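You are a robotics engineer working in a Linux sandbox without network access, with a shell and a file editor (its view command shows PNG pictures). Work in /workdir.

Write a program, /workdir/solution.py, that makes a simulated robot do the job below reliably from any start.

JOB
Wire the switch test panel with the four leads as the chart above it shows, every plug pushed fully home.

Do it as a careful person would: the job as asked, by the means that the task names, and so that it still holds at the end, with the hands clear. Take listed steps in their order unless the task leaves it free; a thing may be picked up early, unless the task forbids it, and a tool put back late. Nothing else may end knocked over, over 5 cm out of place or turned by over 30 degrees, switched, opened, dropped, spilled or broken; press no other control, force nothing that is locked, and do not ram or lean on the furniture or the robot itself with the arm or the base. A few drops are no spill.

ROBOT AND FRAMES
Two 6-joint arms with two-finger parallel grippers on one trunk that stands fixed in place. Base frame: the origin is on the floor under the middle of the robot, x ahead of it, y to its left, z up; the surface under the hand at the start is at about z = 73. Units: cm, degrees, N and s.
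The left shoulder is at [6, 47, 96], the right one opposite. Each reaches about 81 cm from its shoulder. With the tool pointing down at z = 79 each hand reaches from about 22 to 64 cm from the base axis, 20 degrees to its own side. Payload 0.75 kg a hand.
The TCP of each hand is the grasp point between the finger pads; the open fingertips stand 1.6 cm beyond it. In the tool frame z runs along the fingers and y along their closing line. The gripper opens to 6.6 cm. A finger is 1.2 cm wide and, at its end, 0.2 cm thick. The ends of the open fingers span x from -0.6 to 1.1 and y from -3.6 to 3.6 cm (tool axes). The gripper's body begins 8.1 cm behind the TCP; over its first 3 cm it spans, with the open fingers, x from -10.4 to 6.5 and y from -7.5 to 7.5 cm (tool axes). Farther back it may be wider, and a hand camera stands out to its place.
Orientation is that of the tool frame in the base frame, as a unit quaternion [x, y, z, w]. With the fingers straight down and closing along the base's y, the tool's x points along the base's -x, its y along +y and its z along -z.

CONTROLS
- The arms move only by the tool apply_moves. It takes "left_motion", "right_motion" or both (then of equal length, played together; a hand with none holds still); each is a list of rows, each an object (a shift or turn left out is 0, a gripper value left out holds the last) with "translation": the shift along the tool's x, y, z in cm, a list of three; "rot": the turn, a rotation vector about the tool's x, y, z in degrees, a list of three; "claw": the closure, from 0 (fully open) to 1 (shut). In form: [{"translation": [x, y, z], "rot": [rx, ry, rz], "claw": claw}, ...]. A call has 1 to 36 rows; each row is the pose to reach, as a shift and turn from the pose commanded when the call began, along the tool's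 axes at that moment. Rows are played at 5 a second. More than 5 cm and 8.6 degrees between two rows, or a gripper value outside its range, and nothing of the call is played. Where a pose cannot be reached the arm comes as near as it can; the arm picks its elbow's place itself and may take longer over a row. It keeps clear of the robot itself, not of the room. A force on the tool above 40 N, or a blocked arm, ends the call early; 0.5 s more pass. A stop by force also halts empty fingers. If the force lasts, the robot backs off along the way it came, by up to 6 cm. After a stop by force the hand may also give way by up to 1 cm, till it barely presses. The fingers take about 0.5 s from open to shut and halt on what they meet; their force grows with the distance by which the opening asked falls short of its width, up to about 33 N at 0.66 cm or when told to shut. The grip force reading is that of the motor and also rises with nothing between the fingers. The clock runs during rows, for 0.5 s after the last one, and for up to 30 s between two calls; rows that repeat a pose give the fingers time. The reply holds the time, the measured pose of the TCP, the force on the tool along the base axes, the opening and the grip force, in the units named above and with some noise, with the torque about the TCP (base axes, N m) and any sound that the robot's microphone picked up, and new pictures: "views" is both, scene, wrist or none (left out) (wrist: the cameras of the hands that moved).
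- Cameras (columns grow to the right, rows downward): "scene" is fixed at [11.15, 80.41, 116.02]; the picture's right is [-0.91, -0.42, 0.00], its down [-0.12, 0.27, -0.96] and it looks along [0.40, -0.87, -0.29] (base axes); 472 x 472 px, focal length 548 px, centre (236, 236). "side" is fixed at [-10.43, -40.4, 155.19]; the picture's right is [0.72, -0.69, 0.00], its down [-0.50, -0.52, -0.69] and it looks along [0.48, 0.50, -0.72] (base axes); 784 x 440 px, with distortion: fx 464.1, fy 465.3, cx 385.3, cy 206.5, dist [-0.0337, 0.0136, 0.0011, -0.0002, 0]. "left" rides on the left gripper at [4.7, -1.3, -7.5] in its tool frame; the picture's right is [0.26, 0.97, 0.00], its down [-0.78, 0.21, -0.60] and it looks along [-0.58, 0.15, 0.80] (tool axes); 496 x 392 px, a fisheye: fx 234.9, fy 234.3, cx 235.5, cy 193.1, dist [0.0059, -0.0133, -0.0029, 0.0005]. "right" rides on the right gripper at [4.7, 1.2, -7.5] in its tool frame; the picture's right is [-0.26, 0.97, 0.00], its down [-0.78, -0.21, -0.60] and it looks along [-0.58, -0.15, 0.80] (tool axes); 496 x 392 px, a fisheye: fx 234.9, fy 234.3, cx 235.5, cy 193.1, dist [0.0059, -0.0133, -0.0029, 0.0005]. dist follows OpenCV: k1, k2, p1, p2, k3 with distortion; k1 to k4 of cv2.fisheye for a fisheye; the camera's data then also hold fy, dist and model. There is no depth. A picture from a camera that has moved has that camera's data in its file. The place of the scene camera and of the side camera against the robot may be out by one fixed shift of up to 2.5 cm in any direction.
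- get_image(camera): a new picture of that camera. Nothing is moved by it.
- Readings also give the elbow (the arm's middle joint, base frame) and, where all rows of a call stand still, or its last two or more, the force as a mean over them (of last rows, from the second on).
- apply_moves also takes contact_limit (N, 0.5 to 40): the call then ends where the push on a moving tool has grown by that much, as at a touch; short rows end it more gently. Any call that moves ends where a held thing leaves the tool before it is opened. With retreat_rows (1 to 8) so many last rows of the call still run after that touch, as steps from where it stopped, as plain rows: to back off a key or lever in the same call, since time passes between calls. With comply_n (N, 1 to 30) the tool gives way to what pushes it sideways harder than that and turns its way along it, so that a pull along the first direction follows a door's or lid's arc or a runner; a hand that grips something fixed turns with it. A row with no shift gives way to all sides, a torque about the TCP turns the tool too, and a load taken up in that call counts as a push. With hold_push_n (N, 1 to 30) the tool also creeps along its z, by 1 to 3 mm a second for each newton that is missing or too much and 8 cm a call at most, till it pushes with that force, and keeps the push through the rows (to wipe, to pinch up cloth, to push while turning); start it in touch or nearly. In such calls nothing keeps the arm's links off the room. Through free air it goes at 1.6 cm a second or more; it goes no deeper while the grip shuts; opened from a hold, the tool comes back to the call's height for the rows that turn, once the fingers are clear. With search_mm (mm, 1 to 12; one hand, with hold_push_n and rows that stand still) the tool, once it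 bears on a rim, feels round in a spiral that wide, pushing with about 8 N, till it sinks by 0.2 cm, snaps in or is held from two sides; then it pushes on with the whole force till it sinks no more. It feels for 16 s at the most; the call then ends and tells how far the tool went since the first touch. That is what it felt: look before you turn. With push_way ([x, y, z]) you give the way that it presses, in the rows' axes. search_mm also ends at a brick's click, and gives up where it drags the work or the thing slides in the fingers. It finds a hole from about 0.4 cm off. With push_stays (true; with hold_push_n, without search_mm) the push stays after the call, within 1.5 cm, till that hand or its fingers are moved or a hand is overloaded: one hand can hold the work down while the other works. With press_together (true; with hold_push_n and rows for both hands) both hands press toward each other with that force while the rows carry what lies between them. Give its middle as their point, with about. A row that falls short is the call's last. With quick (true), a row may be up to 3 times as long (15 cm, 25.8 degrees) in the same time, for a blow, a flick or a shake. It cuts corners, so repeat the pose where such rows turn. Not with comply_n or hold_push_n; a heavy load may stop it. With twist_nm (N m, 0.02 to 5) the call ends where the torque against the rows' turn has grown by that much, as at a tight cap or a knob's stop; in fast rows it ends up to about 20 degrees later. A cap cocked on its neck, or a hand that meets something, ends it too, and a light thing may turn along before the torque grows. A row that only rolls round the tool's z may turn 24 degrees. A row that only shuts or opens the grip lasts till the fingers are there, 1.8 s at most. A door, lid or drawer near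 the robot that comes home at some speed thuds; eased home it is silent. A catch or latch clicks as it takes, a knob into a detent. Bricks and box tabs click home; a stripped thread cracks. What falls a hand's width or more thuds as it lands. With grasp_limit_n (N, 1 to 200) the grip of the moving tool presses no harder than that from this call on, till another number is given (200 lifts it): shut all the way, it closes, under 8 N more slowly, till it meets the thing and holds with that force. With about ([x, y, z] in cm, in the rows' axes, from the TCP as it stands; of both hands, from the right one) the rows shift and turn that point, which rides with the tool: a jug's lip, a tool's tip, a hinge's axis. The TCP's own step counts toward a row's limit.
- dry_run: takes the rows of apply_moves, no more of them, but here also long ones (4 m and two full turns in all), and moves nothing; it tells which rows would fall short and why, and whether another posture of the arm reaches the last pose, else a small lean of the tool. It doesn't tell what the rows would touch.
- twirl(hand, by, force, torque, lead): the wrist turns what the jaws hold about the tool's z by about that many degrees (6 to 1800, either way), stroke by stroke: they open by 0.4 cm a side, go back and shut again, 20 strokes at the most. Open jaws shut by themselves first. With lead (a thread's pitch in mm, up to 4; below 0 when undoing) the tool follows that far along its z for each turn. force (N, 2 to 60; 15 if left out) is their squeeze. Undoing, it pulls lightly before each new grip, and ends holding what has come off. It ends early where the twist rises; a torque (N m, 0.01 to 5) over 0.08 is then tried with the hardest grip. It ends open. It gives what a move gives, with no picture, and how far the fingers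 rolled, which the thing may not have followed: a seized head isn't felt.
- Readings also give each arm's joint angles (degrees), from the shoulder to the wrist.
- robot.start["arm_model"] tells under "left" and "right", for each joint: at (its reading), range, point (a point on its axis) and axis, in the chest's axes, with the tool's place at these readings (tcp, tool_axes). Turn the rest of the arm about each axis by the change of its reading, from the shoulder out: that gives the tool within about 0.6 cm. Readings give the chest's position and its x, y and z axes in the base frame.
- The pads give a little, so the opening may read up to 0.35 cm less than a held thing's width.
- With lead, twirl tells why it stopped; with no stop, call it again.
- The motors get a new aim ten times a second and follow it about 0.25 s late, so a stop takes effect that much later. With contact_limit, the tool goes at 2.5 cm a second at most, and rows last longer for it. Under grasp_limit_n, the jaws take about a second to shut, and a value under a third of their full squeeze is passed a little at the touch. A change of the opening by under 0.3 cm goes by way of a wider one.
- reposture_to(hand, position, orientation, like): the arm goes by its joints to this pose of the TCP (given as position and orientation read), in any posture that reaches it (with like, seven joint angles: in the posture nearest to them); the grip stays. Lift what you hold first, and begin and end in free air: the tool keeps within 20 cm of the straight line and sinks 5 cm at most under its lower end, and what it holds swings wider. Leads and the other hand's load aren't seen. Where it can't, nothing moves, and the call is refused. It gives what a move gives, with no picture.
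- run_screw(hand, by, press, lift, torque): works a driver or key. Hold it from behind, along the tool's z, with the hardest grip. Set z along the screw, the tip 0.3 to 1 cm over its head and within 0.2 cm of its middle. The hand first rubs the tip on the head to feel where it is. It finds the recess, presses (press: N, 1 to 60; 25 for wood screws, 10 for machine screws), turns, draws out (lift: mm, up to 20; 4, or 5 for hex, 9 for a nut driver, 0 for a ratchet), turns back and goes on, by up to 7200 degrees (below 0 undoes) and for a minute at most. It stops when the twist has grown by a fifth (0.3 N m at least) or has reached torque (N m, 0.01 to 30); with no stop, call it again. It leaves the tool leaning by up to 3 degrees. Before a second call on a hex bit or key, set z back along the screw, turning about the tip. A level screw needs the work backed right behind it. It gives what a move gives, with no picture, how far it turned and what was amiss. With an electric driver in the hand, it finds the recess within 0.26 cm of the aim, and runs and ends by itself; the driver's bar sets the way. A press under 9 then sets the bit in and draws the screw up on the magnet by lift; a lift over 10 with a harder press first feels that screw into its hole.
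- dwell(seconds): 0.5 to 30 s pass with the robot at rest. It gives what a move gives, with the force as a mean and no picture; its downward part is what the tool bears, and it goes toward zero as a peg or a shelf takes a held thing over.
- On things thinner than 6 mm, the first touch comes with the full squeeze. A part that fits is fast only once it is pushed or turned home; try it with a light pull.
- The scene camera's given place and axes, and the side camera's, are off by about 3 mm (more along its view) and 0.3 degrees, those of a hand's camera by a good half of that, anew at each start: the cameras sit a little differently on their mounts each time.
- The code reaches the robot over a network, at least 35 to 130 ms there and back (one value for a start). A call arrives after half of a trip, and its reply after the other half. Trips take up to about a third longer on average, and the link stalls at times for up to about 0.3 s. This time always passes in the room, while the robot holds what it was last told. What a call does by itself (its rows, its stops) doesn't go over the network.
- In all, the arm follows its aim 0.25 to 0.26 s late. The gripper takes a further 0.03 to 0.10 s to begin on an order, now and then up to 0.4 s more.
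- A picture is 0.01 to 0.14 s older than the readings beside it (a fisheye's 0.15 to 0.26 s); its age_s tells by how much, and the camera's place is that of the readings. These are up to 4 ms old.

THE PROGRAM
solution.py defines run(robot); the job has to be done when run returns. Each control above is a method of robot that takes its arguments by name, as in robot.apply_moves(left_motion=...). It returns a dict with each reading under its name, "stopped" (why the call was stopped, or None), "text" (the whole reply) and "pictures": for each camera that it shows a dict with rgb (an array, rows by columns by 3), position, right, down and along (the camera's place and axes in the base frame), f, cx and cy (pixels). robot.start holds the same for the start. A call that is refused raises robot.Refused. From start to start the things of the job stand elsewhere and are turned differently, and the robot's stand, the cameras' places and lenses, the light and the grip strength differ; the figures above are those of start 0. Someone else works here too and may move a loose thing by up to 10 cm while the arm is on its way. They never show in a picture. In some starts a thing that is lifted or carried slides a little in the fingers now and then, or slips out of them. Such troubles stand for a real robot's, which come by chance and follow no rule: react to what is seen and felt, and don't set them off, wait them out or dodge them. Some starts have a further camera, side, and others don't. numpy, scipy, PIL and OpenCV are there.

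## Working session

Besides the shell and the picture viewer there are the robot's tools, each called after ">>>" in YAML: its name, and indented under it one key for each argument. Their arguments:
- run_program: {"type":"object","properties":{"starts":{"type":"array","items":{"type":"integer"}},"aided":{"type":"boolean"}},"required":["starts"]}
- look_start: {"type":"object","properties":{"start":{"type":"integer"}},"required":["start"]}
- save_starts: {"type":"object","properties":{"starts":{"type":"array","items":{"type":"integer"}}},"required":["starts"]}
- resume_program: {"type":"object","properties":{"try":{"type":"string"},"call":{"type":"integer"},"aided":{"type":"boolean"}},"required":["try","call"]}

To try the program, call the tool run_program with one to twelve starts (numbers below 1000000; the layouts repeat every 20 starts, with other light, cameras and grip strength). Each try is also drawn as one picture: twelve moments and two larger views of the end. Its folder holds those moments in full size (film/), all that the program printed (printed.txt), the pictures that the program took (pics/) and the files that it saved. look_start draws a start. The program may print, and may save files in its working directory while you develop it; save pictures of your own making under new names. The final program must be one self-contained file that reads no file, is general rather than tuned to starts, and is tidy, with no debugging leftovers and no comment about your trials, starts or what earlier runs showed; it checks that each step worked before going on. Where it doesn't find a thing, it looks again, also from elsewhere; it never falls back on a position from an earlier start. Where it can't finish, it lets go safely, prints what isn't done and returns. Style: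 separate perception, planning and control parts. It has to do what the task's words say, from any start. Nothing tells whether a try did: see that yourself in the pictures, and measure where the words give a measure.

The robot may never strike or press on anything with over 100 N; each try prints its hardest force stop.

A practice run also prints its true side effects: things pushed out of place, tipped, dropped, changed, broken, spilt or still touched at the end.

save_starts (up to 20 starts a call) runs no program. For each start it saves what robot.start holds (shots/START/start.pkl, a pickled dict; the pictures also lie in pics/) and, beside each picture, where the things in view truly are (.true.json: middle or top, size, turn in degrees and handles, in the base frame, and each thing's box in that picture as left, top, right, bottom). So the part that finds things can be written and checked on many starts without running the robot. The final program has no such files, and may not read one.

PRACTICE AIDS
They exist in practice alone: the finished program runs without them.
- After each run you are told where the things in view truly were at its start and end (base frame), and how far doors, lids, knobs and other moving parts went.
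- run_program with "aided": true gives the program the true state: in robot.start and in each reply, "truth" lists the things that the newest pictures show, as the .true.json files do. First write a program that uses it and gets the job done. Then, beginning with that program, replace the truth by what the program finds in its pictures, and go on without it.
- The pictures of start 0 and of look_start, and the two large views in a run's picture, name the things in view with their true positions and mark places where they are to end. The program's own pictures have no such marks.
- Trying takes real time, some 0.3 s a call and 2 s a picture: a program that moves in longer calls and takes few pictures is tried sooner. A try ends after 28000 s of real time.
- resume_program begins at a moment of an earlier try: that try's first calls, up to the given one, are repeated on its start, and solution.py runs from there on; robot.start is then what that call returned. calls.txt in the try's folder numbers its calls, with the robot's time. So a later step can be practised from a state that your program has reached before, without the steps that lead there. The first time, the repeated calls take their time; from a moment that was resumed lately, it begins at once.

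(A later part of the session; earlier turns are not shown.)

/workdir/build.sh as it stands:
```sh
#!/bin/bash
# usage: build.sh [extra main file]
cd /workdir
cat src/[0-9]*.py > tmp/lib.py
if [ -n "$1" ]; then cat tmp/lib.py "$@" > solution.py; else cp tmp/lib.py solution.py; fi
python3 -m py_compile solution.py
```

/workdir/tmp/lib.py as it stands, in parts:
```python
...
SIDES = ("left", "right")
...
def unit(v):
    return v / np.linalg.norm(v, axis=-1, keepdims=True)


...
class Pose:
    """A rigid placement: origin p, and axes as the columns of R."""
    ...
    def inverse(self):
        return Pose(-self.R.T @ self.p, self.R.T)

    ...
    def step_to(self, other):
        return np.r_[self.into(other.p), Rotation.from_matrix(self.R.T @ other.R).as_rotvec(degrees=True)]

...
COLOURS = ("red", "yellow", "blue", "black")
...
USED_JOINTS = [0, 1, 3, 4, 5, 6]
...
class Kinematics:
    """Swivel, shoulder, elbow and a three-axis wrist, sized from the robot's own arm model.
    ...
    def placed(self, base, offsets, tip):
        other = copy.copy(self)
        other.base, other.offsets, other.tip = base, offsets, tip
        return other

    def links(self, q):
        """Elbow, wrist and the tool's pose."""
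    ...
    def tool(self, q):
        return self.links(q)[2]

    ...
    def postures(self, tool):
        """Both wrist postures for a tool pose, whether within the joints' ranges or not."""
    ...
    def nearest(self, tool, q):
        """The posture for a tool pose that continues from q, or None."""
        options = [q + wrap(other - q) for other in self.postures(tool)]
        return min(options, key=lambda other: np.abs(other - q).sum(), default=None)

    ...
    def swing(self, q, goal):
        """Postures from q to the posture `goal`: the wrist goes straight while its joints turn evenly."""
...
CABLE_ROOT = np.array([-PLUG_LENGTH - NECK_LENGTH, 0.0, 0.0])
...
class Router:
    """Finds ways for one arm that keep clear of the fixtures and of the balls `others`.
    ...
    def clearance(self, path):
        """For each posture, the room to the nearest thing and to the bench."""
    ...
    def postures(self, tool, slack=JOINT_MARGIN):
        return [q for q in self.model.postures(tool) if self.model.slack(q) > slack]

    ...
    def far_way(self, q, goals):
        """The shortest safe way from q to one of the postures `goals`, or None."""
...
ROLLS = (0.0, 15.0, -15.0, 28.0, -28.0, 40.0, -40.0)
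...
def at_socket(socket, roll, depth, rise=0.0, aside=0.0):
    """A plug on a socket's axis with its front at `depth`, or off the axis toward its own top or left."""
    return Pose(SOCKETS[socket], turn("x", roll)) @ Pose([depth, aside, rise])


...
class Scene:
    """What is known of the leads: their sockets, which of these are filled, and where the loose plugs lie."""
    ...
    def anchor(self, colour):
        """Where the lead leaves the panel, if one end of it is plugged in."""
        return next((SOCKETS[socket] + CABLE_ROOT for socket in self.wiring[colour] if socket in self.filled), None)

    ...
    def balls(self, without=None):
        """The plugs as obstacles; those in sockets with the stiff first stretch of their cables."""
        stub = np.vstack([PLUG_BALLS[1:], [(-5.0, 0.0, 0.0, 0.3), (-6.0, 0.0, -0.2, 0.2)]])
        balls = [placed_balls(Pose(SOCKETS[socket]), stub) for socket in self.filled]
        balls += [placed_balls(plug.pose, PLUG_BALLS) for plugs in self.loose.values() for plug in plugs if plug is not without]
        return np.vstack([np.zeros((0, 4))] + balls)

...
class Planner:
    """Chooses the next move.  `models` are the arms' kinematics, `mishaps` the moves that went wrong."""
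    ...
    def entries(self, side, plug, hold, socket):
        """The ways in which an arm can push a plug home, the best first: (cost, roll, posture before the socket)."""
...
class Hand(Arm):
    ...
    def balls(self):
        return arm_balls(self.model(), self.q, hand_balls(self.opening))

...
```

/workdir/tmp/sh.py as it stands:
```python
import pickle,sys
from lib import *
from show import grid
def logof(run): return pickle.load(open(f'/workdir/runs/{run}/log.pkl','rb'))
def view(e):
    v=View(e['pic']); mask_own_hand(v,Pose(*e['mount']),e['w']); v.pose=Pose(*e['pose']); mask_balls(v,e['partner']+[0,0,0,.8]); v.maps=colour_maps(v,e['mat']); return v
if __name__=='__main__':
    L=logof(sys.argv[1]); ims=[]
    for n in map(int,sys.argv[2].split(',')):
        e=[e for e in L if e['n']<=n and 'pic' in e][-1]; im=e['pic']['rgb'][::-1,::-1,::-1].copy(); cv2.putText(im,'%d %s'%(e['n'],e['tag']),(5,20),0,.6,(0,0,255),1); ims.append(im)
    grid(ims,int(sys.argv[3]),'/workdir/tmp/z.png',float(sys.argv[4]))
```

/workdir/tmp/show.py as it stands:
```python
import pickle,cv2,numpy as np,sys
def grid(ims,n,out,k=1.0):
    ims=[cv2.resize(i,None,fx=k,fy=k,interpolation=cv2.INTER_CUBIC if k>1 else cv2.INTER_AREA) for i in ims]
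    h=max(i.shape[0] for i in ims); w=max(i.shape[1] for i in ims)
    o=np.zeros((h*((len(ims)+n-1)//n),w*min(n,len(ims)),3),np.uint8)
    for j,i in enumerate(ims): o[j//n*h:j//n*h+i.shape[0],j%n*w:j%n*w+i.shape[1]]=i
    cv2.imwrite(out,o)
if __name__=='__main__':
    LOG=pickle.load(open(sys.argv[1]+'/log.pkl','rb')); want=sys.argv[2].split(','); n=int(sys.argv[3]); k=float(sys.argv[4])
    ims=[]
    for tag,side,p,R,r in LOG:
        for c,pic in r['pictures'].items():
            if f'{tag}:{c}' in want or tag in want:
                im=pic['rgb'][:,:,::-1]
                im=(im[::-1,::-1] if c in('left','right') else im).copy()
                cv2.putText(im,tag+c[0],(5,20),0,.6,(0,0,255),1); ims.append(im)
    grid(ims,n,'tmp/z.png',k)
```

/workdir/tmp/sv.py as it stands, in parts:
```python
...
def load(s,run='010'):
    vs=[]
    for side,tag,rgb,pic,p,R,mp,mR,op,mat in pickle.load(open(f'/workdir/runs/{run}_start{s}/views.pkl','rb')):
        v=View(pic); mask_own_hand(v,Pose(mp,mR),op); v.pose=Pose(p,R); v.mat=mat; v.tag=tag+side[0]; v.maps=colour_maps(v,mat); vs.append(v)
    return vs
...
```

```bash
cd /workdir/tmp && cat > hy2.py <<'E'
import pickle,numpy as np
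from lib import *
np.set_printoptions(precision=2,suppress=True,linewidth=200)
st=pickle.load(open('/workdir/shots/1/start.pkl','rb'))
K={s:Kinematics(st['arm_model'][s],np.array(st['chest position'])) for s in SIDES}
D=pickle.load(open('/workdir/runs/012_start22/hy.pkl','rb'))
for k in (0,1,2):
  print(D[25*k][2].round())
  for i in range(25*k+1,25*k+25):
    s,t,q,c,F,clk=D[i]
    print(s,'%2s'%t,'dq',q-D[i-1][2],'lag',c-q,'dtool',K[s].tool(D[i-1][2]).step_to(K[s].tool(q)))
E
python3 hy2.py
```

```text
[ 50.   5. 112.  -9.  57.  55.]
left  0 dq [-0.05  0.02 -0.02  0.12  0.06 -0.11] lag [-0.24 -1.06  0.64 -0.22 -0.51 -0.08] dtool [ 0.01  0.01  0.01 -0.    0.11  0.  ]
left  1 dq [ 0.04 -0.45  0.46 -0.13 -0.05  0.34] lag [-0.14 -1.06  0.48  0.16 -0.21 -0.18] dtool [ 0.12  0.17 -0.09 -0.02 -0.11 -0.23]
left  1 dq [ 0.02 -0.41  0.34  0.53 -0.15 -0.01] lag [-0.   -1.1   0.44 -0.11  0.19  0.09] dtool [ 0.19 -0.01 -0.12  0.44  0.23 -0.27]
left  1 dq [ 0.09 -0.59  0.36  0.1   0.33  0.34] lag [ 0.06 -0.96  0.38  0.03  0.11 -0.01] dtool [ 0.2   0.17 -0.22 -0.03  0.11 -0.34]
left  1 dq [ 0.21 -0.51  0.48  0.05 -0.03  0.3 ] lag [-0.   -0.9   0.2   0.24  0.39 -0.06] dtool [ 0.24  0.08 -0.12  0.1   0.   -0.12]
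left  1 dq [ 0.21 -0.52  0.2   0.17  0.34  0.43] lag [-0.07 -0.83  0.3   0.32  0.3  -0.24] dtool [ 0.22  0.04 -0.25  0.08  0.11 -0.35]
left  1 dq [ 0.24 -0.35  0.32  0.28  0.1   0.21] lag [-0.15 -0.94  0.28  0.29  0.45 -0.2 ] dtool [ 0.29  0.02 -0.09  0.1   0.24 -0.12]
left  1 dq [ 0.03 -0.61  0.47  0.65  0.56  0.13] lag [-0.03 -0.77  0.11 -0.11  0.15 -0.08] dtool [ 0.4   0.23 -0.17 -0.05  0.68 -0.46]
left  0 dq [-0.    0.02 -0.03  0.11  0.08 -0.06] lag [-0.03 -0.79  0.14 -0.22  0.07 -0.02] dtool [ 0.03 -0.01 -0.   -0.    0.11 -0.  ]
left -1 dq [ 0.07 -0.07  0.08 -0.25 -0.31 -0.01] lag [-0.26 -0.27 -0.24 -0.22  0.12 -0.25] dtool [-0.06 -0.04 -0.01  0.14 -0.34  0.22]
left -1 dq [-0.21  0.06 -0.15 -0.   -0.1  -0.21] lag [-0.19  0.12 -0.4  -0.47 -0.03 -0.29] dtool [-0.17 -0.01 -0.01  0.12 -0.11 -0.01]
left -1 dq [-0.09 -0.09  0.02 -0.49 -0.13 -0.19] lag [-0.25  0.66 -0.72 -0.22 -0.15 -0.35] dtool [-0.19  0.08 -0.04 -0.08 -0.46  0.35]
left -1 dq [-0.22  0.37 -0.59 -0.09 -0.03 -0.3 ] lag [-0.19  0.75 -0.42 -0.38 -0.36 -0.3 ] dtool [-0.33 -0.16 -0.02  0.13 -0.23  0.11]
left -1 dq [-0.06  0.25 -0.09 -0.54 -0.51 -0.09] lag [-0.28  0.95 -0.63 -0.09 -0.1  -0.46] dtool [-0.26 -0.06  0.12  0.04 -0.57  0.35]
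left -1 dq [-0.23  0.61 -0.31 -0.23 -0.24 -0.54] lag [-0.2   0.78 -0.62 -0.11 -0.11 -0.18] dtool [-0.26 -0.04  0.26 -0.19 -0.11  0.48]
left -1 dq [-0.29  0.48 -0.25  0.02 -0.27 -0.27] lag [-0.06  0.75 -0.67 -0.37 -0.1  -0.16] dtool [-0.22 -0.04  0.21 -0.    0.    0.  ]
left -1 dq [-0.07  0.26 -0.06 -0.56 -0.57 -0.08] lag [-0.14  0.94 -0.9  -0.07  0.22 -0.33] dtool [-0.27 -0.05  0.14  0.03 -0.58  0.35]
left  1 dq [ 0.02  0.12 -0.13  0.29  0.07  0.1 ] lag [-0.01  0.37 -0.48 -0.11  0.4  -0.18] dtool [ 0.06 -0.09  0.02  0.09  0.24 -0.24]
left  1 dq [ 0.17 -0.06  0.08  0.02  0.15  0.03] lag [-0.02 -0.02 -0.26  0.12  0.5   0.04] dtool [ 0.14  0.   -0.02 -0.1   0.11  0.12]
left  1 dq [ 0.02 -0.06  0.08  0.26  0.46  0.2 ] lag [ 0.1  -0.41 -0.04  0.11  0.29  0.09] dtool [ 0.19  0.11 -0.01 -0.26  0.45 -0.32]
left  1 dq [ 0.24 -0.13  0.12 -0.03  0.04  0.25] lag [ 0.02 -0.73  0.13  0.39  0.5   0.09] dtool [ 0.14 -0.04 -0.05 -0.    0.    0.  ]
left  1 dq [ 0.15 -0.13  0.14  0.36  0.56  0.39] lag [ 0.02 -1.05  0.29  0.28  0.19 -0.05] dtool [ 0.31  0.09 -0.04 -0.27  0.57 -0.44]
left  1 dq [ 0.14 -0.44  0.24  0.29  0.29  0.42] lag [ 0.03 -1.05  0.36  0.25  0.15 -0.22] dtool [ 0.23  0.06 -0.18  0.07  0.24 -0.47]
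left  1 dq [-0.02 -0.59  0.43  0.57  0.08 -0.08] lag [ 0.2  -0.91  0.23 -0.07  0.32  0.1 ] dtool [ 0.25  0.11 -0.17  0.32  0.35 -0.26]
[ 54.  19. 118. -65.  35. 106.]
left  0 dq [ 0.01  0.01 -0.05  0.05  0.02 -0.06] lag [ 0.09  0.73 -0.38 -0.44 -0.05  0.23] dtool [-0.01 -0.02 -0.   -0.    0.    0.  ]
left  1 dq [ 0.15  0.04 -0.07  0.02  0.12  0.08] lag [ 0.09  0.25 -0.01 -0.21  0.08  0.4 ] dtool [ 0.03 -0.08 -0.04  0.   -0.04  0.  ]
left  1 dq [ 0.05 -0.05  0.06  0.42  0.3  -0.06] lag [ 0.19 -0.15  0.23 -0.38  0.03  0.71] dtool [ 0.07  0.12 -0.04 -0.33  0.15 -0.25]
left  1 dq [ 0.1   0.04 -0.01  0.    0.06  0.46] lag [ 0.23 -0.63  0.53 -0.13  0.22  0.5 ] dtool [ 0.05 -0.04 -0.02 -0.01  0.   -0.36]
left  1 dq [0.29 0.05 0.34 0.24 0.48 0.76] lag [ 0.1  -1.14  0.5  -0.12 -0.01 -0.01] dtool [ 0.34  0.19 -0.02 -0.56  0.21 -0.53]
left  1 dq [ 0.07 -0.41  0.21  0.55  0.13 -0.03] lag [ 0.18 -1.18  0.59 -0.41  0.11  0.27] dtool [ 0.01  0.08 -0.2  -0.05  0.15 -0.47]
left  1 dq [ 0.19 -0.48  0.42 -0.17  0.08  0.29] lag [ 0.14 -1.15  0.47  0.    0.28  0.23] dtool [ 0.02  0.06 -0.25  0.11 -0.14 -0.04]
left  1 dq [-0.02 -0.45  0.21  0.58  0.13 -0.03] lag [ 0.31 -1.15  0.56 -0.33  0.4   0.51] dtool [-0.03  0.13 -0.19 -0.09  0.15 -0.58]
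left  0 dq [ 0.01 -0.04  0.06 -0.03 -0.01  0.05] lag [ 0.3  -1.11  0.49 -0.3   0.41  0.46] dtool [ 0.01  0.02 -0.01 -0.    0.    0.  ]
left -1 dq [ 0.01 -0.01  0.01 -0.    0.01  0.02] lag [ 0.14 -0.65  0.18 -0.54  0.15  0.2 ] dtool [ 0.01  0.   -0.01  0.   -0.    0.  ]
left -1 dq [-0.02 -0.04  0.05 -0.05 -0.09 -0.19] lag [ 0.01 -0.16 -0.17 -0.74 -0.01  0.14] dtool [-0.01 -0.   -0.01  0.08  0.    0.22]
left -1 dq [-0.09  0.03 -0.06 -0.61 -0.36 -0.04] lag [-0.05  0.26 -0.41 -0.37  0.1  -0.07] dtool [-0.13 -0.14  0.03  0.41 -0.25  0.46]
left -1 dq [-0.1   0.02 -0.35 -0.18 -0.13 -0.6 ] lag [-0.1   0.69 -0.36 -0.44 -0.02  0.28] dtool [-0.26 -0.19 -0.    0.3  -0.25  0.5 ]
left -1 dq [-0.04  0.38 -0.14 -0.57 -0.25  0.13] lag [-0.21  0.76 -0.51 -0.12 -0.02 -0.09] dtool [ 0.03 -0.11  0.19  0.16 -0.11  0.43]
left -1 dq [-0.19  0.62 -0.77  0.41 -0.06 -0.82] lag [-0.17  0.59 -0.04 -0.78 -0.21  0.47] dtool [-0.11 -0.2   0.28 -0.03  0.15  0.25]
left -1 dq [-0.11  0.35 -0.09 -0.42 -0.26 -0.18] lag [-0.21  0.69 -0.25 -0.61 -0.19  0.41] dtool [ 0.05 -0.04  0.2   0.09  0.    0.58]
left -1 dq [-0.29  0.5  -0.1  -0.78 -0.52  0.09] lag [-0.07  0.64 -0.46 -0.08  0.08  0.07] dtool [ 0.02 -0.02  0.34  0.2  -0.04  0.54]
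left  1 dq [ 0.07  0.05 -0.06  0.56  0.16  0.14] lag [ 0.01  0.14 -0.1  -0.38  0.17  0.18] dtool [ 0.11  0.02 -0.   -0.19  0.25 -0.54]
left  1 dq [ 0.11 -0.01  0.02 -0.05  0.31  0.78] lag [ 0.05 -0.3   0.18 -0.08  0.11 -0.35] dtool [ 0.01  0.05 -0.03 -0.23 -0.11 -0.65]
left  1 dq [ 0.04 -0.04  0.18  0.05 -0.   -0.09] lag [ 0.17 -0.71  0.3   0.12  0.36 -0.01] dtool [ 0.11  0.07 -0.01 -0.07  0.11  0.15]
left  1 dq [0.28 0.01 0.08 0.32 0.76 0.12] lag [ 0.04 -1.16  0.52  0.05 -0.15  0.11] dtool [ 0.14  0.15 -0.08 -0.66 -0.   -0.13]
left  1 dq [ 0.05 -0.51  0.41  0.33  0.05  0.08] lag [ 0.14 -1.11  0.41 -0.03  0.05  0.28] dtool [ 0.03  0.14 -0.22 -0.01  0.11 -0.36]
left  1 dq [ 0.18 -0.3   0.1   0.33  0.24  0.24] lag [ 0.1  -1.26  0.61 -0.12  0.06  0.3 ] dtool [ 0.01  0.   -0.2  -0.05  0.   -0.47]
left  1 dq [ 0.13 -0.35  0.25  0.27  0.31  0.37] lag [ 0.12 -1.35  0.66 -0.14 -0.    0.18] dtool [ 0.02  0.12 -0.19 -0.19  0.   -0.54]
[ 65.  48.  65. -46.  50.  80.]
left  0 dq [ 0.01  0.03 -0.08  0.03  0.04 -0.04] lag [ 0.08  0.42 -0.2   0.09 -0.22 -0.38] dtool [-0.01 -0.02 -0.01 -0.    0.    0.  ]
left  1 dq [ 0.08 -0.01  0.01  0.13  0.07 -0.02] lag [ 0.14 -0.02  0.1   0.22 -0.04 -0.11] dtool [ 0.08 -0.05 -0.05  0.01  0.11 -0.  ]
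left  1 dq [ 0.07 -0.    0.05  0.09  0.13 -0.01] lag [ 0.22 -0.47  0.35  0.38  0.09  0.15] dtool [ 0.1   0.   -0.02 -0.1   0.12  0.04]
left  1 dq [ 0.14 -0.01 -0.07  1.09  0.8  -0.05] lag [ 0.23 -0.92  0.71 -0.46 -0.46  0.45] dtool [ 0.37  0.09 -0.1  -0.51  0.92 -0.58]
left  1 dq [ 0.32 -0.02  0.06 -0.08  0.22  0.42] lag [ 0.06 -1.34  0.95 -0.13 -0.43  0.27] dtool [ 0.2  -0.14 -0.16 -0.04 -0.   -0.11]
left  1 dq [ 0.06 -0.06  0.57  0.01 -0.09  0.25] lag [ 0.15 -1.74  0.68  0.11 -0.09  0.27] dtool [ 0.32  0.14  0.09 -0.2   0.27  0.07]
left  1 dq [0.21 0.04 0.1  0.11 0.49 0.38] lag [ 0.09 -2.23  0.88  0.26 -0.33  0.14] dtool [ 0.27  0.05 -0.05 -0.42  0.23 -0.21]
left  1 dq [ 0.05 -0.57  0.34  0.64 -0.08  0.02] lag [ 0.19 -2.11  0.84 -0.13 -0.01  0.37] dtool [-0.04 -0.04 -0.35  0.33  0.36 -0.5 ]
left  0 dq [ 0.03 -0.01  0.01 -0.02  0.12 -0.01] lag [ 0.16 -2.1   0.83 -0.12 -0.13  0.38] dtool [ 0.02  0.03 -0.02 -0.11  0.01  0.04]
left -1 dq [ 0.01 -0.01 -0.03  0.02  0.03 -0.02] lag [-0.   -1.64  0.55 -0.38 -0.41  0.14] dtool [-0.01 -0.01 -0.02  0.    0.   -0.  ]
left -1 dq [-0.08 -0.13  0.25 -0.34 -0.45  0.06] lag [-0.07 -1.06  0.   -0.3  -0.21 -0.17] dtool [-0.12 -0.01  0.02  0.28 -0.26  0.15]
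left -1 dq [-0.07  0.07 -0.18 -0.22 -0.18 -0.17] lag [-0.15 -0.68 -0.12 -0.33 -0.28 -0.25] dtool [-0.17 -0.06  0.04  0.17 -0.26  0.19]
left -1 dq [-0.13  0.06 -0.51 -0.16  0.09 -0.58] lag [-0.17 -0.29  0.09 -0.42 -0.62  0.08] dtool [-0.37 -0.06 -0.04  0.1  -0.35  0.34]
left -1 dq [-0.14  0.03 -0.47 -0.2  -0.11 -0.38] lag [-0.18  0.13  0.26 -0.47 -0.76  0.21] dtool [-0.39 -0.11 -0.04  0.27 -0.41  0.16]
left -1 dq [-0.13  0.22 -0.03 -0.64 -0.79 -0.04] lag [-0.2   0.36 -0.   -0.08 -0.22 -0.  ] dtool [-0.14 -0.12  0.22  0.49 -0.52  0.44]
left -1 dq [-0.14  0.6  -0.36  0.01  0.22 -0.02] lag [-0.21  0.21  0.06 -0.34 -0.69 -0.23] dtool [ 0.19  0.14  0.41 -0.46  0.18  0.04]
left -1 dq [-0.25  0.39 -0.13 -0.42 -0.62 -0.44] lag [-0.11  0.27 -0.11 -0.17 -0.32 -0.04] dtool [-0.06  0.01  0.37  0.23 -0.28  0.67]
left  1 dq [-0.06  0.03 -0.04  0.03 -0.07 -0.17] lag [ 0.1  -0.21  0.23  0.06 -0.    0.38] dtool [-0.03  0.01  0.04  0.04  0.    0.11]
left  1 dq [ 0.16 -0.06  0.1  -0.06  0.28  0.72] lag [ 0.09 -0.6   0.43  0.37 -0.04 -0.09] dtool [ 0.11  0.   -0.1  -0.21  0.03 -0.54]
left  1 dq [ 0.17  0.04 -0.07  0.42  0.53 -0.15] lag [ 0.07 -1.09  0.8   0.2  -0.32  0.31] dtool [ 0.23  0.01 -0.08 -0.34  0.39 -0.  ]
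left  1 dq [ 0.07 -0.05  0.18  0.65  0.35 -0.02] lag [ 0.15 -1.49  0.92 -0.2  -0.41  0.58] dtool [ 0.3   0.1  -0.02 -0.29  0.63 -0.27]
left  1 dq [ 0.12 -0.06  0.49  0.19 -0.01  0.03] lag [ 0.18 -1.88  0.73 -0.14 -0.15  0.79] dtool [ 0.36  0.08  0.03 -0.15  0.38  0.17]
left  1 dq [ 0.13 -0.11  0.08  0.31  0.37  0.55] lag [ 0.2  -2.22  0.95 -0.2  -0.27  0.49] dtool [ 0.14  0.03 -0.12 -0.22  0.28 -0.67]
left  1 dq [ 0.25 -0.5   0.25  0.24  0.32  0.16] lag [ 0.11 -2.17  1.01 -0.19 -0.34  0.58] dtool [-0.01 -0.06 -0.42  0.04  0.09 -0.26]
```

```bash
cd /workdir/tmp && cat > hy3.py <<'E'
import pickle,numpy as np
from lib import *
np.set_printoptions(precision=2,suppress=True,linewidth=200)
st=pickle.load(open('/workdir/shots/1/start.pkl','rb'))
K={s:Kinematics(st['arm_model'][s],np.array(st['chest position'])) for s in SIDES}
sg=np.array([1,-1,1,1,1,1])
for run in (21,22,29):
  D=pickle.load(open(f'/workdir/runs/012_start{run}/hy.pkl','rb'))
  for k in range(len(D)//25):
    B=D[25*k:25*k+25]; s=B[0][0]
    lag=np.array([c-q for _,_,q,c,_,_ in B])
    plus=lag[[8,24]].mean(0); minus=lag[[16,17]].mean(0)
    e,w,t=K[s].links(B[0][2]); sh=K[s].shoulder; u=unit((w-sh)*[1,1,0])
    print(run,s[0],'r e,w,t',np.array([(e-sh)@u,(w-sh)@u,(t.p-sh)@u]).round(),'mid',(plus+minus)/2,'half',(plus-minus)/2*sg,'far',lag[0])
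E
python3 hy3.py
```

```text
21 l r e,w,t [ 8. 35. 37.] mid [ 0.07 -0.06 -0.14 -0.36 -0.09  0.1 ] half [0.15 1.01 0.39 0.2  0.36 0.25] far [-0.08 -1.08  0.52 -0.84 -0.43  0.09]
21 l r e,w,t [15. 36. 44.] mid [-0.01 -0.13  0.07 -0.57  0.05  0.43] half [ 0.11  1.09  0.39  0.29  0.26 -0.02] far [ 0.25  1.18 -0.57 -1.17  0.05  0.91]
21 l r e,w,t [26. 54. 61.] mid [ 0.07 -0.64  0.01 -0.24 -0.09  0.26] half [ 0.18  1.39  0.55 -0.09  0.22  0.23] far [ 0.22  1.02 -1.21  0.2   0.37 -0.36]
21 l r e,w,t [27. 55. 66.] mid [-0.01 -0.84  0.21 -0.09 -0.41  0.21] half [ 0.11  1.54  0.56  0.23  0.08 -0.05] far [ 0.06  0.53 -0.06 -0.12 -0.97 -0.13]
21 l r e,w,t [18. 40. 43.] mid [-0.08 -0.04 -0.2   0.12 -0.15 -0.01] half [0.11 1.18 0.35 0.32 0.28 0.01] far [ 0.22 -1.61  0.76 -0.13 -0.32  0.31]
21 l r e,w,t [ 3. 32. 32.] mid [ 0.18  0.02 -0.25 -0.51  0.03  0.32] half [0.02 0.96 0.45 0.22 0.22 0.05] far [ 0.26 -0.65 -0.69 -0.49  0.35  0.29]
21 r r e,w,t [ 8. 35. 37.] mid [-0.14 -0.32  0.15  0.3  -0.24 -0.2 ] half [0.07 0.79 0.32 0.22 0.33 0.08] far [ 0.11  0.76  0.26  0.17 -0.17  0.09]
21 r r e,w,t [16. 36. 44.] mid [-0.08 -0.41  0.15 -0.07 -0.34  0.05] half [0.14 0.97 0.34 0.16 0.24 0.09] far [ 0.14  0.66 -0.37  0.32 -0.12 -0.01]
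21 r r e,w,t [26. 54. 61.] mid [ 0.06 -1.05  0.21  0.02 -0.4   0.08] half [0.15 1.21 0.24 0.16 0.24 0.04] far [ 0.04  0.8  -0.95  0.43 -0.23 -0.63]
21 r r e,w,t [27. 55. 66.] mid [ 0.03 -1.1   0.18  0.39 -0.37 -0.  ] half [ 0.1   1.31  0.34  0.39  0.3  -0.08] far [ 0.17  0.15  0.15  0.07 -0.79  0.29]
21 r r e,w,t [18. 40. 43.] mid [ 0.01 -0.45 -0.14  0.41 -0.26 -0.29] half [0.11 1.04 0.42 0.16 0.14 0.1 ] far [-0.04 -1.37  0.27  0.58 -0.24 -0.17]
21 r r e,w,t [ 3. 32. 32.] mid [-0.04 -0.07 -0.14 -0.05  0.03 -0.04] half [0.15 0.88 0.42 0.17 0.12 0.22] far [-0.23 -0.47 -0.73 -0.05  0.11 -0.25]
22 l r e,w,t [ 8. 35. 37.] mid [-0.01  0.   -0.31 -0.16  0.15 -0.12] half [0.09 0.84 0.48 0.07 0.08 0.13] far [-0.29 -1.04  0.61 -0.1  -0.45 -0.19]
22 l r e,w,t [16. 36. 44.] mid [ 0.04 -0.29  0.13 -0.29  0.07  0.29] half [0.18 0.96 0.48 0.06 0.13 0.05] far [ 0.1   0.75 -0.44 -0.38 -0.03  0.17]
22 l r e,w,t [26. 54. 61.] mid [-0.01 -0.95  0.45 -0.21 -0.34  0.17] half [0.15 1.19 0.47 0.04 0.17 0.31] far [ 0.09  0.45 -0.27  0.12 -0.18 -0.42]
22 l r e,w,t [27. 55. 66.] mid [ 0.06 -0.97  0.42 -0.15 -0.38  0.39] half [0.13 1.3  0.5  0.08 0.16 0.21] far [ 0.27  0.21  0.11 -0.15 -0.6   0.09]
22 l r e,w,t [17. 40. 43.] mid [ 0.03 -0.39  0.04  0.41 -0.27 -0.33] half [ 0.14  1.02  0.55 -0.03  0.1   0.32] far [ 0.25 -0.94  0.01  0.51  0.26 -0.01]
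22 l r e,w,t [ 3. 32. 32.] mid [ 0.16  0.05 -0.27 -0.55  0.16  0.23] half [0.06 0.68 0.35 0.16 0.36 0.07] far [-0.22 -0.68 -1.06 -0.39  0.78 -0.27]
22 r r e,w,t [ 8. 35. 37.] mid [-0.   -0.1   0.02 -0.08  0.05 -0.12] half [ 0.08  0.83  0.43  0.18  0.24 -0.07] far [-0.   -1.01  0.54 -0.27 -0.4   0.64]
22 r r e,w,t [16. 36. 44.] mid [ 0.15 -0.18  0.08 -0.42  0.12  0.39] half [0.13 1.01 0.53 0.17 0.11 0.16] far [ 0.    0.52 -0.08 -0.68 -0.46  0.39]
22 r r e,w,t [26. 54. 62.] mid [ 0.11 -0.84  0.21  0.07 -0.22  0.04] half [0.17 1.15 0.31 0.12 0.22 0.01] far [ 0.25  0.31 -0.18 -0.09 -0.06 -0.11]
22 r r e,w,t [27. 55. 66.] mid [ 0.1  -0.87  0.35  0.04 -0.2   0.28] half [0.18 1.06 0.   0.18 0.27 0.03] far [ 0.2   0.28 -0.26  0.7  -0.3  -0.62]
22 r r e,w,t [18. 40. 43.] mid [-0.01 -0.28  0.01  0.47 -0.26 -0.34] half [0.12 0.99 0.46 0.11 0.2  0.07] far [ 0.26 -1.27  0.38  0.32  0.05  0.07]
22 r r e,w,t [ 3. 32. 32.] mid [ 0.26  0.06 -0.13 -0.39  0.15  0.28] half [0.08 0.77 0.45 0.16 0.2  0.11] far [ 0.06 -0.48 -0.71 -0.42  0.37  0.33]
29 l r e,w,t [ 8. 35. 37.] mid [-0.03 -0.21  0.05  0.07 -0.22 -0.  ] half [0.2  0.88 0.49 0.06 0.19 0.24] far [ 0.07  0.82  0.21 -0.11 -0.06  0.32]
29 l r e,w,t [16. 36. 44.] mid [ 0.01 -0.25  0.05 -0.23 -0.05  0.09] half [0.17 0.94 0.43 0.02 0.22 0.31] far [ 0.25  0.6  -0.12 -0.91 -0.33  1.06]
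29 l r e,w,t [26. 54. 62.] mid [ 0.04 -0.92  0.33 -0.23 -0.28  0.14] half [0.17 1.17 0.22 0.26 0.3  0.08] far [ 0.18  0.16  0.03 -0.25 -0.28  0.26]
29 l r e,w,t [27. 54. 66.] mid [ 0.02 -0.99  0.23  0.02 -0.46  0.1 ] half [ 0.16  1.26  0.33  0.23  0.33 -0.05] far [ 0.22  0.36 -0.46  0.4  -0.13 -0.18]
29 l r e,w,t [17. 40. 43.] mid [ 0.   -0.43  0.03  0.3  -0.28 -0.2 ] half [0.21 0.96 0.3  0.11 0.28 0.22] far [ 0.2  -1.37  0.39  0.46 -0.11  0.02]
29 l r e,w,t [ 3. 32. 32.] mid [ 0.24 -0.08 -0.16 -0.27  0.03  0.31] half [0.15 0.77 0.47 0.23 0.14 0.17] far [-0.02 -0.62 -0.64 -0.26  0.34  0.01]
29 r r e,w,t [ 8. 35. 37.] mid [ 0.02 -0.03 -0.14 -0.29  0.19  0.22] half [0.15 0.82 0.47 0.2  0.05 0.18] far [-0.03 -0.87  0.51 -0.83 -0.45  0.27]
29 r r e,w,t [16. 36. 44.] mid [ 0.08 -0.07 -0.15 -0.24  0.33  0.05] half [ 0.11  0.92  0.34  0.28  0.19 -0.17] far [ 0.11  0.82 -0.32 -1.16 -0.19  0.99]
29 r r e,w,t [26. 54. 62.] mid [-0.03 -0.72  0.16 -0.3  -0.19  0.13] half [0.14 1.29 0.48 0.27 0.19 0.04] far [ 0.22  0.29  0.11 -0.51 -0.32  0.61]
29 r r e,w,t [27. 55. 66.] mid [ 0.06 -0.76  0.11 -0.25 -0.19  0.18] half [ 0.09  1.35  0.61  0.27 -0.02 -0.02] far [-0.02  0.35 -0.17  0.11 -0.48  0.09]
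29 r r e,w,t [18. 40. 43.] mid [-0.06 -0.21 -0.15  0.39 -0.06 -0.48] half [0.15 0.99 0.5  0.22 0.19 0.19] far [ 0.03 -1.24  0.51  0.11 -0.19  0.13]
29 r r e,w,t [ 3. 32. 32.] mid [ 0.28  0.07 -0.19 -0.48  0.01  0.32] half [0.14 0.73 0.46 0.19 0.2  0.15] far [ 0.22 -0.88 -0.6  -0.45  0.34  0.24]
```

```bash
cd /workdir && ls runs; ls runs/009*/ | head -30; python3 - <<'E'
import pickle,glob,sys
sys.path.insert(0,'tmp')
from lib import *
np.set_printoptions(precision=2,suppress=True,linewidth=200)
f=sorted(glob.glob('runs/009*/log.pkl'))[0]; L=pickle.load(open(f,'rb')); print(f,len(L),type(L[0]),[type(x) for x in L[0]] )
E
```

```text
002_start0
003_start0
004_start1
004_start13
004_start15
005_start13
006_start13
007_start13
008_start13
009_start14
010_start20
010_start21
010_start22
010_start23
010_start24
010_start25
010_start26
010_start27
010_start28
010_start29
011_start24
012_start21
012_start22
012_start29
calls.txt
film
film.png
hand.pkl
log.pkl
notes.txt
pics
printed.txt
solution.py
runs/009_start14/log.pkl 19 <class 'tuple'> [<class 'str'>, <class 'str'>, <class 'dict'>, <class 'NoneType'>, <class 'dict'>]
```

```bash
cd /workdir && python3 - <<'E'
import pickle,glob,sys
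sys.path.insert(0,'tmp')
from lib import *
np.set_printoptions(precision=2,suppress=True,linewidth=200)
st=pickle.load(open('/workdir/shots/1/start.pkl','rb'))
K={s:Kinematics(st['arm_model'][s],np.array(st['chest position'])) for s in SIDES}
for f in sorted(glob.glob('runs/00[6-9]*/*.pkl')):
    try:
        L=pickle.load(open(f,'rb')); print(f,len(L))
    except Exception as e: print(f,e)
L=pickle.load(open('runs/008_start13/log.pkl','rb'))
for e in L[-22:]:
    r=e[-1]; s=e[1] if e[1] in SIDES else 'left'
    T=Pose(r[s+'_position'],Rotation.from_quat(r[s+'_orientation']).as_matrix()); j=np.array(r[s+'_joint angles'])[USED_JOINTS]
    print(e[0],s,j,K[s].nearest(T,j)-j,r[s+'_position'],r[s+'_orientation'])
E
```

```text
runs/006_start13/log.pkl 51
runs/007_start13/k.pkl 52
runs/007_start13/log.pkl 57
runs/008_start13/log.pkl 39
runs/009_start14/hand.pkl 6
runs/009_start14/log.pkl 19
in left [ 49.2  42.8  86.9 119.9 -36.1 -91.5] [-0.09 -0.01 -0.02  0.1   0.04 -0.17] [50.69, 10.93, 79.97] [0.055, 0.932, 0.024, 0.358]
in left [ 48.8  43.1  86.2 121.2 -36.1 -93.2] [-0.   -0.06  0.03  0.05 -0.06  0.04] [50.91, 10.99, 79.92] [0.055, 0.933, 0.025, 0.354]
in left [ 48.6  43.3  85.8 121.5 -36.2 -93.3] [ 0.01 -0.1   0.11 -0.09  0.22  0.08] [51.09, 10.97, 79.91] [0.053, 0.933, 0.023, 0.354]
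in left [ 48.6  43.5  85.5 121.2 -36.2 -93. ] [-0.06 -0.02  0.03 -0.03  0.13  0.1 ] [51.27, 10.94, 79.88] [0.051, 0.933, 0.023, 0.356]
in left [ 48.4  43.7  85.2 121.5 -36.2 -93.3] [ 0.05 -0.04 -0.08 -0.07 -0.07  0.06] [51.42, 10.95, 79.9] [0.05, 0.933, 0.024, 0.356]
in left [ 48.4  43.8  84.8 121.8 -36.4 -93.6] [ 0.03 -0.04  0.14 -0.27  0.05  0.34] [51.47, 10.93, 79.89] [0.049, 0.933, 0.024, 0.356]
in left [ 48.3  43.8  84.7 121.9 -36.4 -94.1] [ 0.06  0.01  0.07 -0.07  0.01  0.23] [51.52, 10.94, 79.89] [0.051, 0.933, 0.025, 0.355]
in left [ 48.3  43.9  84.7 121.9 -36.4 -94.4] [-0.03 -0.08  0.06 -0.07  0.08  0.09] [51.58, 10.98, 79.89] [0.054, 0.933, 0.026, 0.355]
in left [ 48.3  43.9  84.7 121.9 -36.4 -94.7] [-0.05 -0.05 -0.   -0.04  0.06  0.08] [51.61, 10.99, 79.89] [0.056, 0.933, 0.027, 0.355]
in left [ 48.2  43.9  84.6 121.9 -36.2 -94. ] [-0.02 -0.    0.03 -0.02  0.01 -0.03] [51.66, 10.97, 79.87] [0.051, 0.933, 0.024, 0.355]
in left [ 48.1  43.9  84.6 122.  -36.1 -94.6] [ 0.04  0.    0.03 -0.12 -0.04  0.18] [51.69, 10.99, 79.87] [0.054, 0.933, 0.025, 0.355]
in left [ 48.1  44.   84.5 121.6 -36.1 -94.2] [ 0.03 -0.01  0.08 -0.19 -0.06  0.27] [51.77, 10.99, 79.88] [0.053, 0.932, 0.025, 0.357]
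in left [ 48.   44.   84.5 121.6 -36.  -94.3] [ 0.02 -0.05  0.07 -0.15  0.04  0.17] [51.84, 11.0, 79.91] [0.054, 0.932, 0.024, 0.357]
in left [ 47.8  44.1  84.2 121.7 -35.9 -94.9] [-0.03 -0.02  0.07 -0.06  0.14  0.03] [52.06, 11.03, 79.92] [0.057, 0.932, 0.024, 0.357]
in left [ 47.8  44.2  83.9 122.3 -36.  -94.9] [-0.03  0.    0.06 -0.19  0.    0.24] [52.09, 11.01, 79.91] [0.051, 0.933, 0.023, 0.356]
in left [ 47.7  44.3  83.8 122.7 -36.1 -95.5] [ 0.03 -0.07 -0.01 -0.06 -0.02  0.15] [52.1, 11.02, 79.91] [0.052, 0.933, 0.024, 0.354]
in left [ 47.9  44.4  83.5 122.8 -36.5 -95.2] [-0.   -0.1   0.11 -0.23 -0.02  0.26] [52.06, 10.96, 79.95] [0.049, 0.933, 0.025, 0.355]
in left [ 47.9  44.3  83.6 122.7 -36.5 -95.1] [-0.01  0.03 -0.01 -0.13 -0.01  0.16] [52.07, 10.96, 79.94] [0.049, 0.933, 0.025, 0.355]
open left [ 47.8  44.3  83.6 122.4 -36.2 -95.1] [ 0.02  0.03 -0.05 -0.14  0.01  0.21] [52.17, 10.88, 80.0] [0.051, 0.933, 0.023, 0.357]
away left [  48.8   35.    86.   128.9  -41.  -102.8] [-0.04 -0.09  0.    0.    0.   -0.05] [50.91, 11.23, 86.96] [0.05, 0.932, 0.024, 0.359]
side left [ 48.6  34.9  85.5 122.5 -35.7 -93.6] [ 0.01  0.04 -0.06 -0.03 -0.12  0.06] [52.24, 9.44, 88.4] [0.028, 0.916, -0.031, 0.398]
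survey left [ 48.4  34.6  85.8 121.3 -34.7 -86.6] [ 0.    0.05 -0.01 -0.03 -0.1   0.02] [52.43, 9.36, 88.67] [-0.018, 0.914, -0.059, 0.401]
```

```bash
cd /workdir/tmp && python3 - <<'E'
import pickle,numpy as np
L=pickle.load(open('layouts.pkl','rb'))
for k in sorted(L):
    xy,T=L[k]
    out=[]
    for c in ('red','yellow','blue','black'):
        ps=sorted([t for t in T if t['name']==c+' plug'],key=lambda t:-t['centre'][1])
        out.append((np.mean([t['centre'][1] for t in ps]),c[:3]+' '+' '.join('(%.0f,%.0f,%.0f)'%(t['centre'][0]-xy[0],t['centre'][1]-xy[1],(t['yaw']+180)%180-90) for t in ps)))
    print(k,xy,' | '.join(o for _,o in sorted(out,reverse=True)))
print(sorted({t['name'] for k in L for t in L[k][1]}))
E
python3 sh.py 011_start24 166,168,249,251,321,323 3 0.9
```

```text
0 [50.  2.  0.] yel (-5,29,19) (-3,23,19) | bla (-18,4,25) (-15,-2,22) | red (-8,-10,-19) (-10,-16,-19) | blu (-9,-23,21) (-7,-30,21)
1 [55. -8.  0.] yel (-17,24,43) (-14,19,-10) | bla (-10,9,-14) (-12,2,-14) | red (-13,-7,11) (-12,-14,11) | blu (-9,-18,-7) (-10,-25,-7)
2 [50.  2.  0.] yel (-12,24,-22) (-15,18,-21) | bla (-7,6,23) (-5,-1,23) | red (-4,-7,13) (-3,-14,13) | blu (-9,-21,-34) (-13,-26,-36)
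3 [50.  7.  0.] yel (-10,26,35) (-6,21,35) | bla (-7,6,37) (-3,0,37) | red (-16,-2,10) (-15,-9,10) | blu (-13,-21,20) (-11,-27,20)
4 [55.  2.  0.] yel (-14,26,5) (-14,20,5) | bla (-9,8,-16) (-11,1,-16) | red (-14,-4,17) (-13,-10,17) | blu (-13,-14,7) (-12,-21,7)
5 [50.  2.  0.] yel (-5,28,-29) (-8,22,-29) | bla (-4,16,-39) (-9,11,-39) | red (-3,-2,-9) (-4,-8,-9) | blu (-14,-22,-40) (-19,-27,-40)
6 [50.  2.  0.] yel (-14,28,-31) (-17,22,-31) | bla (-16,8,20) (-14,2,20) | red (-6,-8,-17) (-8,-15,-17) | blu (-14,-24,19) (-12,-30,19)
7 [55.  2.  0.] bla (-7,22,38) (-2,17,38) | yel (-19,22,24) (-17,16,24) | red (-13,-6,-10) (-14,-13,-10) | blu (-10,-21,12) (-8,-27,12)
8 [55. -8.  0.] yel (-7,28,-21) (-9,22,-21) | bla (-11,14,1) (-11,7,1) | red (-12,-3,17) (-11,-9,17) | blu (-16,-17,-5) (-16,-24,-5)
9 [55.  2.  0.] yel (-4,23,16) (-3,16,17) | bla (-10,11,-21) (-12,5,-21) | red (-18,-1,27) (-15,-7,27) | blu (-8,-25,34) (-4,-31,34)
10 [50. 12.  0.] yel (-9,29,-19) (-11,22,-19) | bla (-11,8,35) (-7,2,35) | red (-15,0,-1) (-15,-7,-1) | blu (-8,-17,-11) (-10,-24,-11)
11 [55.  2.  0.] yel (-7,30,-13) (-9,24,-13) | bla (-11,15,-15) (-13,8,-15) | red (-6,-10,6) (-6,-17,6) | blu (-18,-16,-1) (-19,-22,-1)
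12 [50.  2.  0.] yel (-5,27,-20) (-7,21,-20) | bla (-12,11,16) (-10,5,16) | red (-10,-10,20) (-7,-16,20) | blu (-9,-24,-26) (-12,-30,-26)
13 [55.  2.  0.] yel (-10,22,-40) (-14,17,-40) | bla (-7,15,20) (-5,8,20) | red (-15,0,-3) (-15,-6,-3) | blu (-4,-11,-17) (-6,-18,-17)
14 [55.  2.  0.] yel (-4,32,2) (-3,26,2) | bla (-7,15,15) (-5,9,15) | red (-10,-6,23) (-7,-12,23) | blu (-18,-19,26) (-15,-25,26)
15 [55.  2.  0.] yel (-15,25,-33) (-19,19,-33) | bla (-14,9,-8) (-15,2,-8) | red (-8,-6,24) (-5,-12,23) | blu (-20,-10,0) (-20,-17,0)
16 [50.  7.  0.] yel (-19,26,31) (-17,22,-78) | bla (-10,13,-1) (-11,6,-5) | red (-7,-1,-17) (-9,-7,-17) | blu (-10,-21,-18) (-12,-28,-18)
17 [50. -3.  0.] yel (-12,25,-16) (-14,18,-16) | bla (-6,16,18) (-4,10,18) | red (-6,0,22) (-4,-6,22) | blu (-3,-19,-14) (-4,-26,-14)
18 [50. 12.  0.] yel (-14,31,21) (-12,24,21) | bla (-14,8,5) (-13,1,5) | red (-5,-2,-21) (-7,-8,-21) | blu (-9,-22,15) (-7,-28,15)
19 [55. 12.  0.] yel (-8,24,25) (-6,18,25) | bla (-12,13,14) (-10,7,13) | red (-8,-3,20) (-6,-10,20) | blu (-4,-22,-7) (-5,-29,-7)
['black plug', 'black test lead', 'blue plug', 'blue test lead', 'red plug', 'red test lead', 'yellow plug', 'yellow test lead']
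```

View /workdir/tmp/z.png

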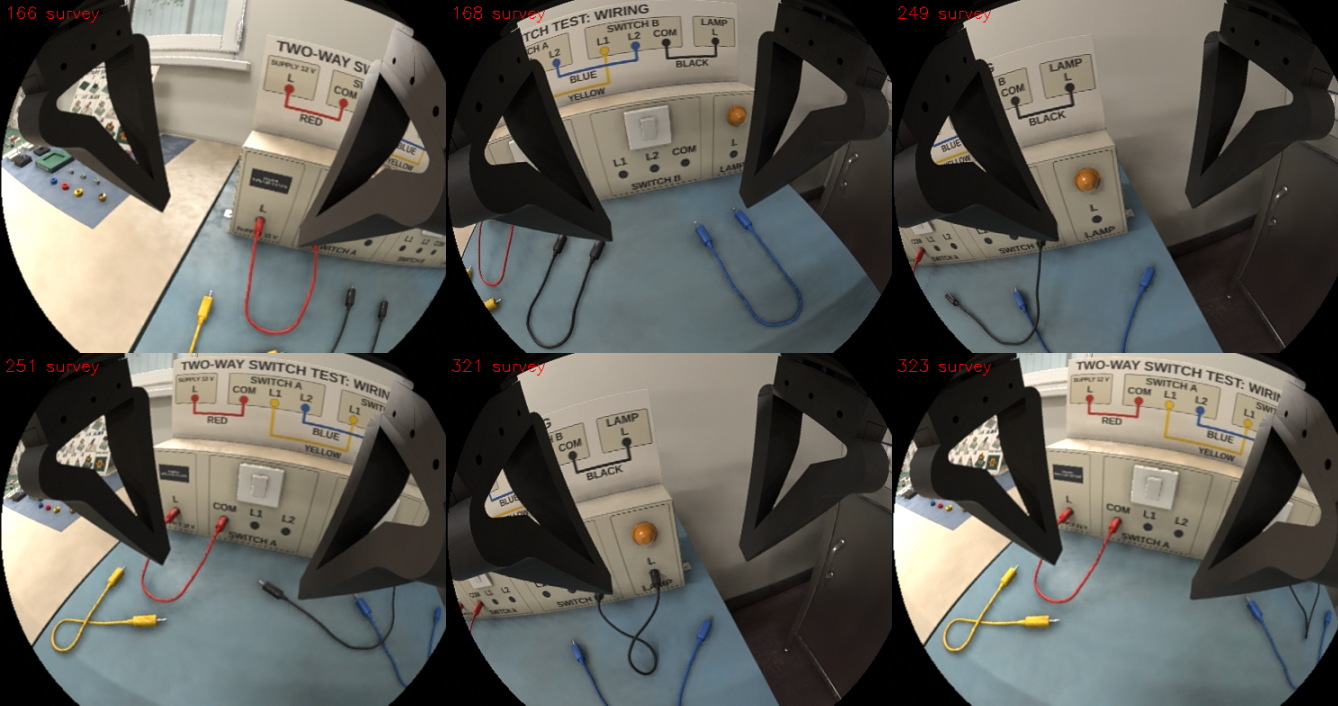

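```bash
cd /workdir && ls runs/011_start24 runs/011_start24/film; python3 - <<'E'
import cv2,sys
sys.path.insert(0,'tmp')
from show import grid
ims=[cv2.imread('start0/pics/000_scene.png'),cv2.imread('start0/pics/000_side.png')]
grid(ims,2,'tmp/z.png',1.0)
E
```

```text
runs/011_start24:
calls.txt
film
film.png
log.pkl
notes.txt
pics
printed.txt
solution.py

runs/011_start24/film:
00_0s.png
01_32s.png
02_68s.png
03_97s.png
04_144s.png
05_181s.png
06_261s.png
07_325s.png
08_454s.png
09_566s.png
10_735s.png
11_799s.png
```

View /workdir/tmp/z.png

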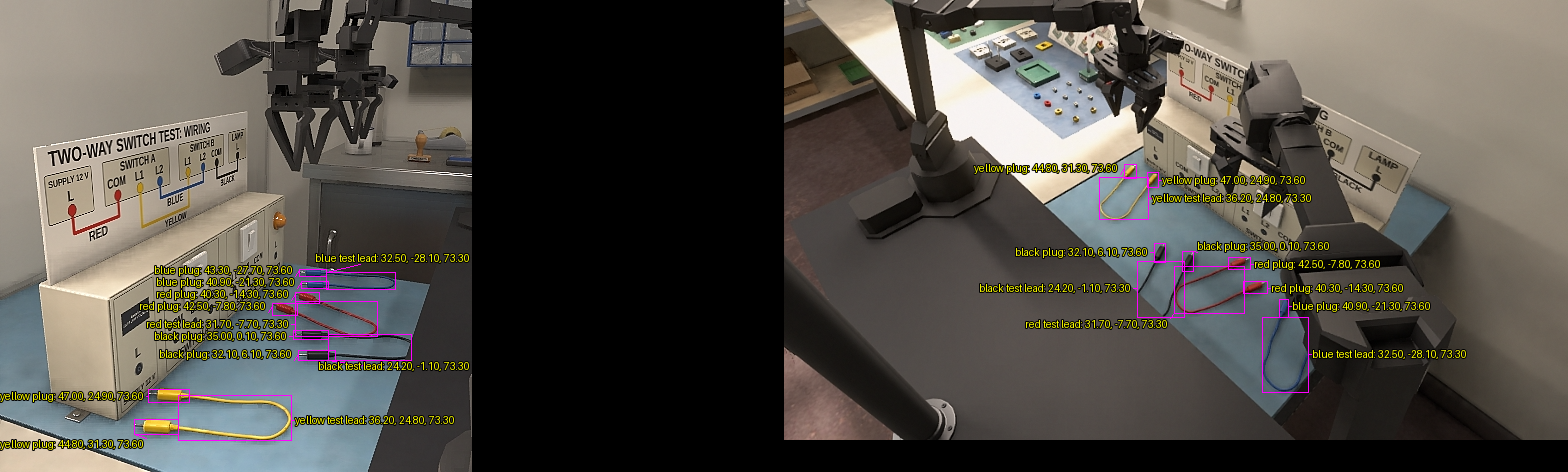

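```bash
cd /workdir && ./build.sh && cd tmp && cat > d1.py <<'E'
from sh import *
np.set_printoptions(precision=1,suppress=True,linewidth=200)
L=logof('011_start24'); st=pickle.load(open('/workdir/shots/4/start.pkl','rb'))
K={s:Kinematics(st['arm_model'][s],np.array(st['chest position'])) for s in SIDES}
e=L[258]; print(e['n'],e['q'],e['side'])
tool=Pose(*e['pose'])@Pose(*e['mount']).inverse()
base=Pose([55,2,73]).inverse(); m=K['right'].placed(base,np.zeros(6),Pose()); print(m.tool(e['q']).step_to(tool))
m.tip=m.tool(e['q']).inverse()@tool
sc=Scene(); sc.wiring={'red':[0,1],'yellow':[2,4],'blue':[3,5],'black':[6,7]}; sc.filled={0,1,6}; sc.loose={c:[] for c in COLOURS}
P=Planner({'right':m},sc,[]); hold=Pose(*e['hold'])
R=Router(m,sc.balls(),1.3,hold,sc.anchor('black'))
for roll in ROLLS: print(roll,[q for q in m.postures(at_socket(7,roll,0)@hold.inverse())])
for c,roll,q in P.entries('right',None,hold,7): 
    w=R.far_way(e['q'],[q]); print(round(c,1),roll,q,w is not None)
    sw=m.swing(e['q'],q); pl=[m.tool(x)@hold for x in sw]
    print('  up',min(p.R[2,2] for p in pl),'span',max(np.linalg.norm(p.out(CABLE_ROOT)-R.anchor) for p in pl),[x.min() for x in R.clearance(sw)])
E
python3 d1.py
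```

```text
259 [ 51.1  48.   75.2  18.4  19.1 -21.8] right
[-0.3  0.6  0.  -0.  -0.4 -3. ]
0.0 [array([ 34.7,  34.1, 106. , -76.1,  21.9, 106.2]), array([ 34.7,  34.1, 106. , 103.9, -21.9, -73.8])]
15.0 [array([  29.5,   32.5,  111.6, -124.4,    9.8,  159.8]), array([ 29.5,  32.5, 111.6,  55.6,  -9.8, -20.2])]
-15.0 [array([ 39.3,  37.8,  99.1, -66.9,  37.3,  90.7]), array([ 39.3,  37.8,  99.1, 113.1, -37.3, -89.3])]
28.0 [array([  24.9,   33.3,  115.1,  167.5,   15.9, -128.1]), array([ 24.9,  33.3, 115.1, -12.5, -15.9,  51.9])]
-28.0 [array([ 42.8,  42.5,  92.4, -65.2,  50.2,  82.3]), array([ 42.8,  42.5,  92.4, 114.8, -50.2, -97.7])]
40.0 [array([  20.9,   35.7,  117.1,  150.7,   28.7, -108. ]), array([ 20.9,  35.7, 117.1, -29.3, -28.7,  72. ])]
-40.0 [array([ 45.3,  47.8,  85.8, -65.8,  61.4,  75.5]), array([  45.3,   47.8,   85.8,  114.2,  -61.4, -104.5])]
```

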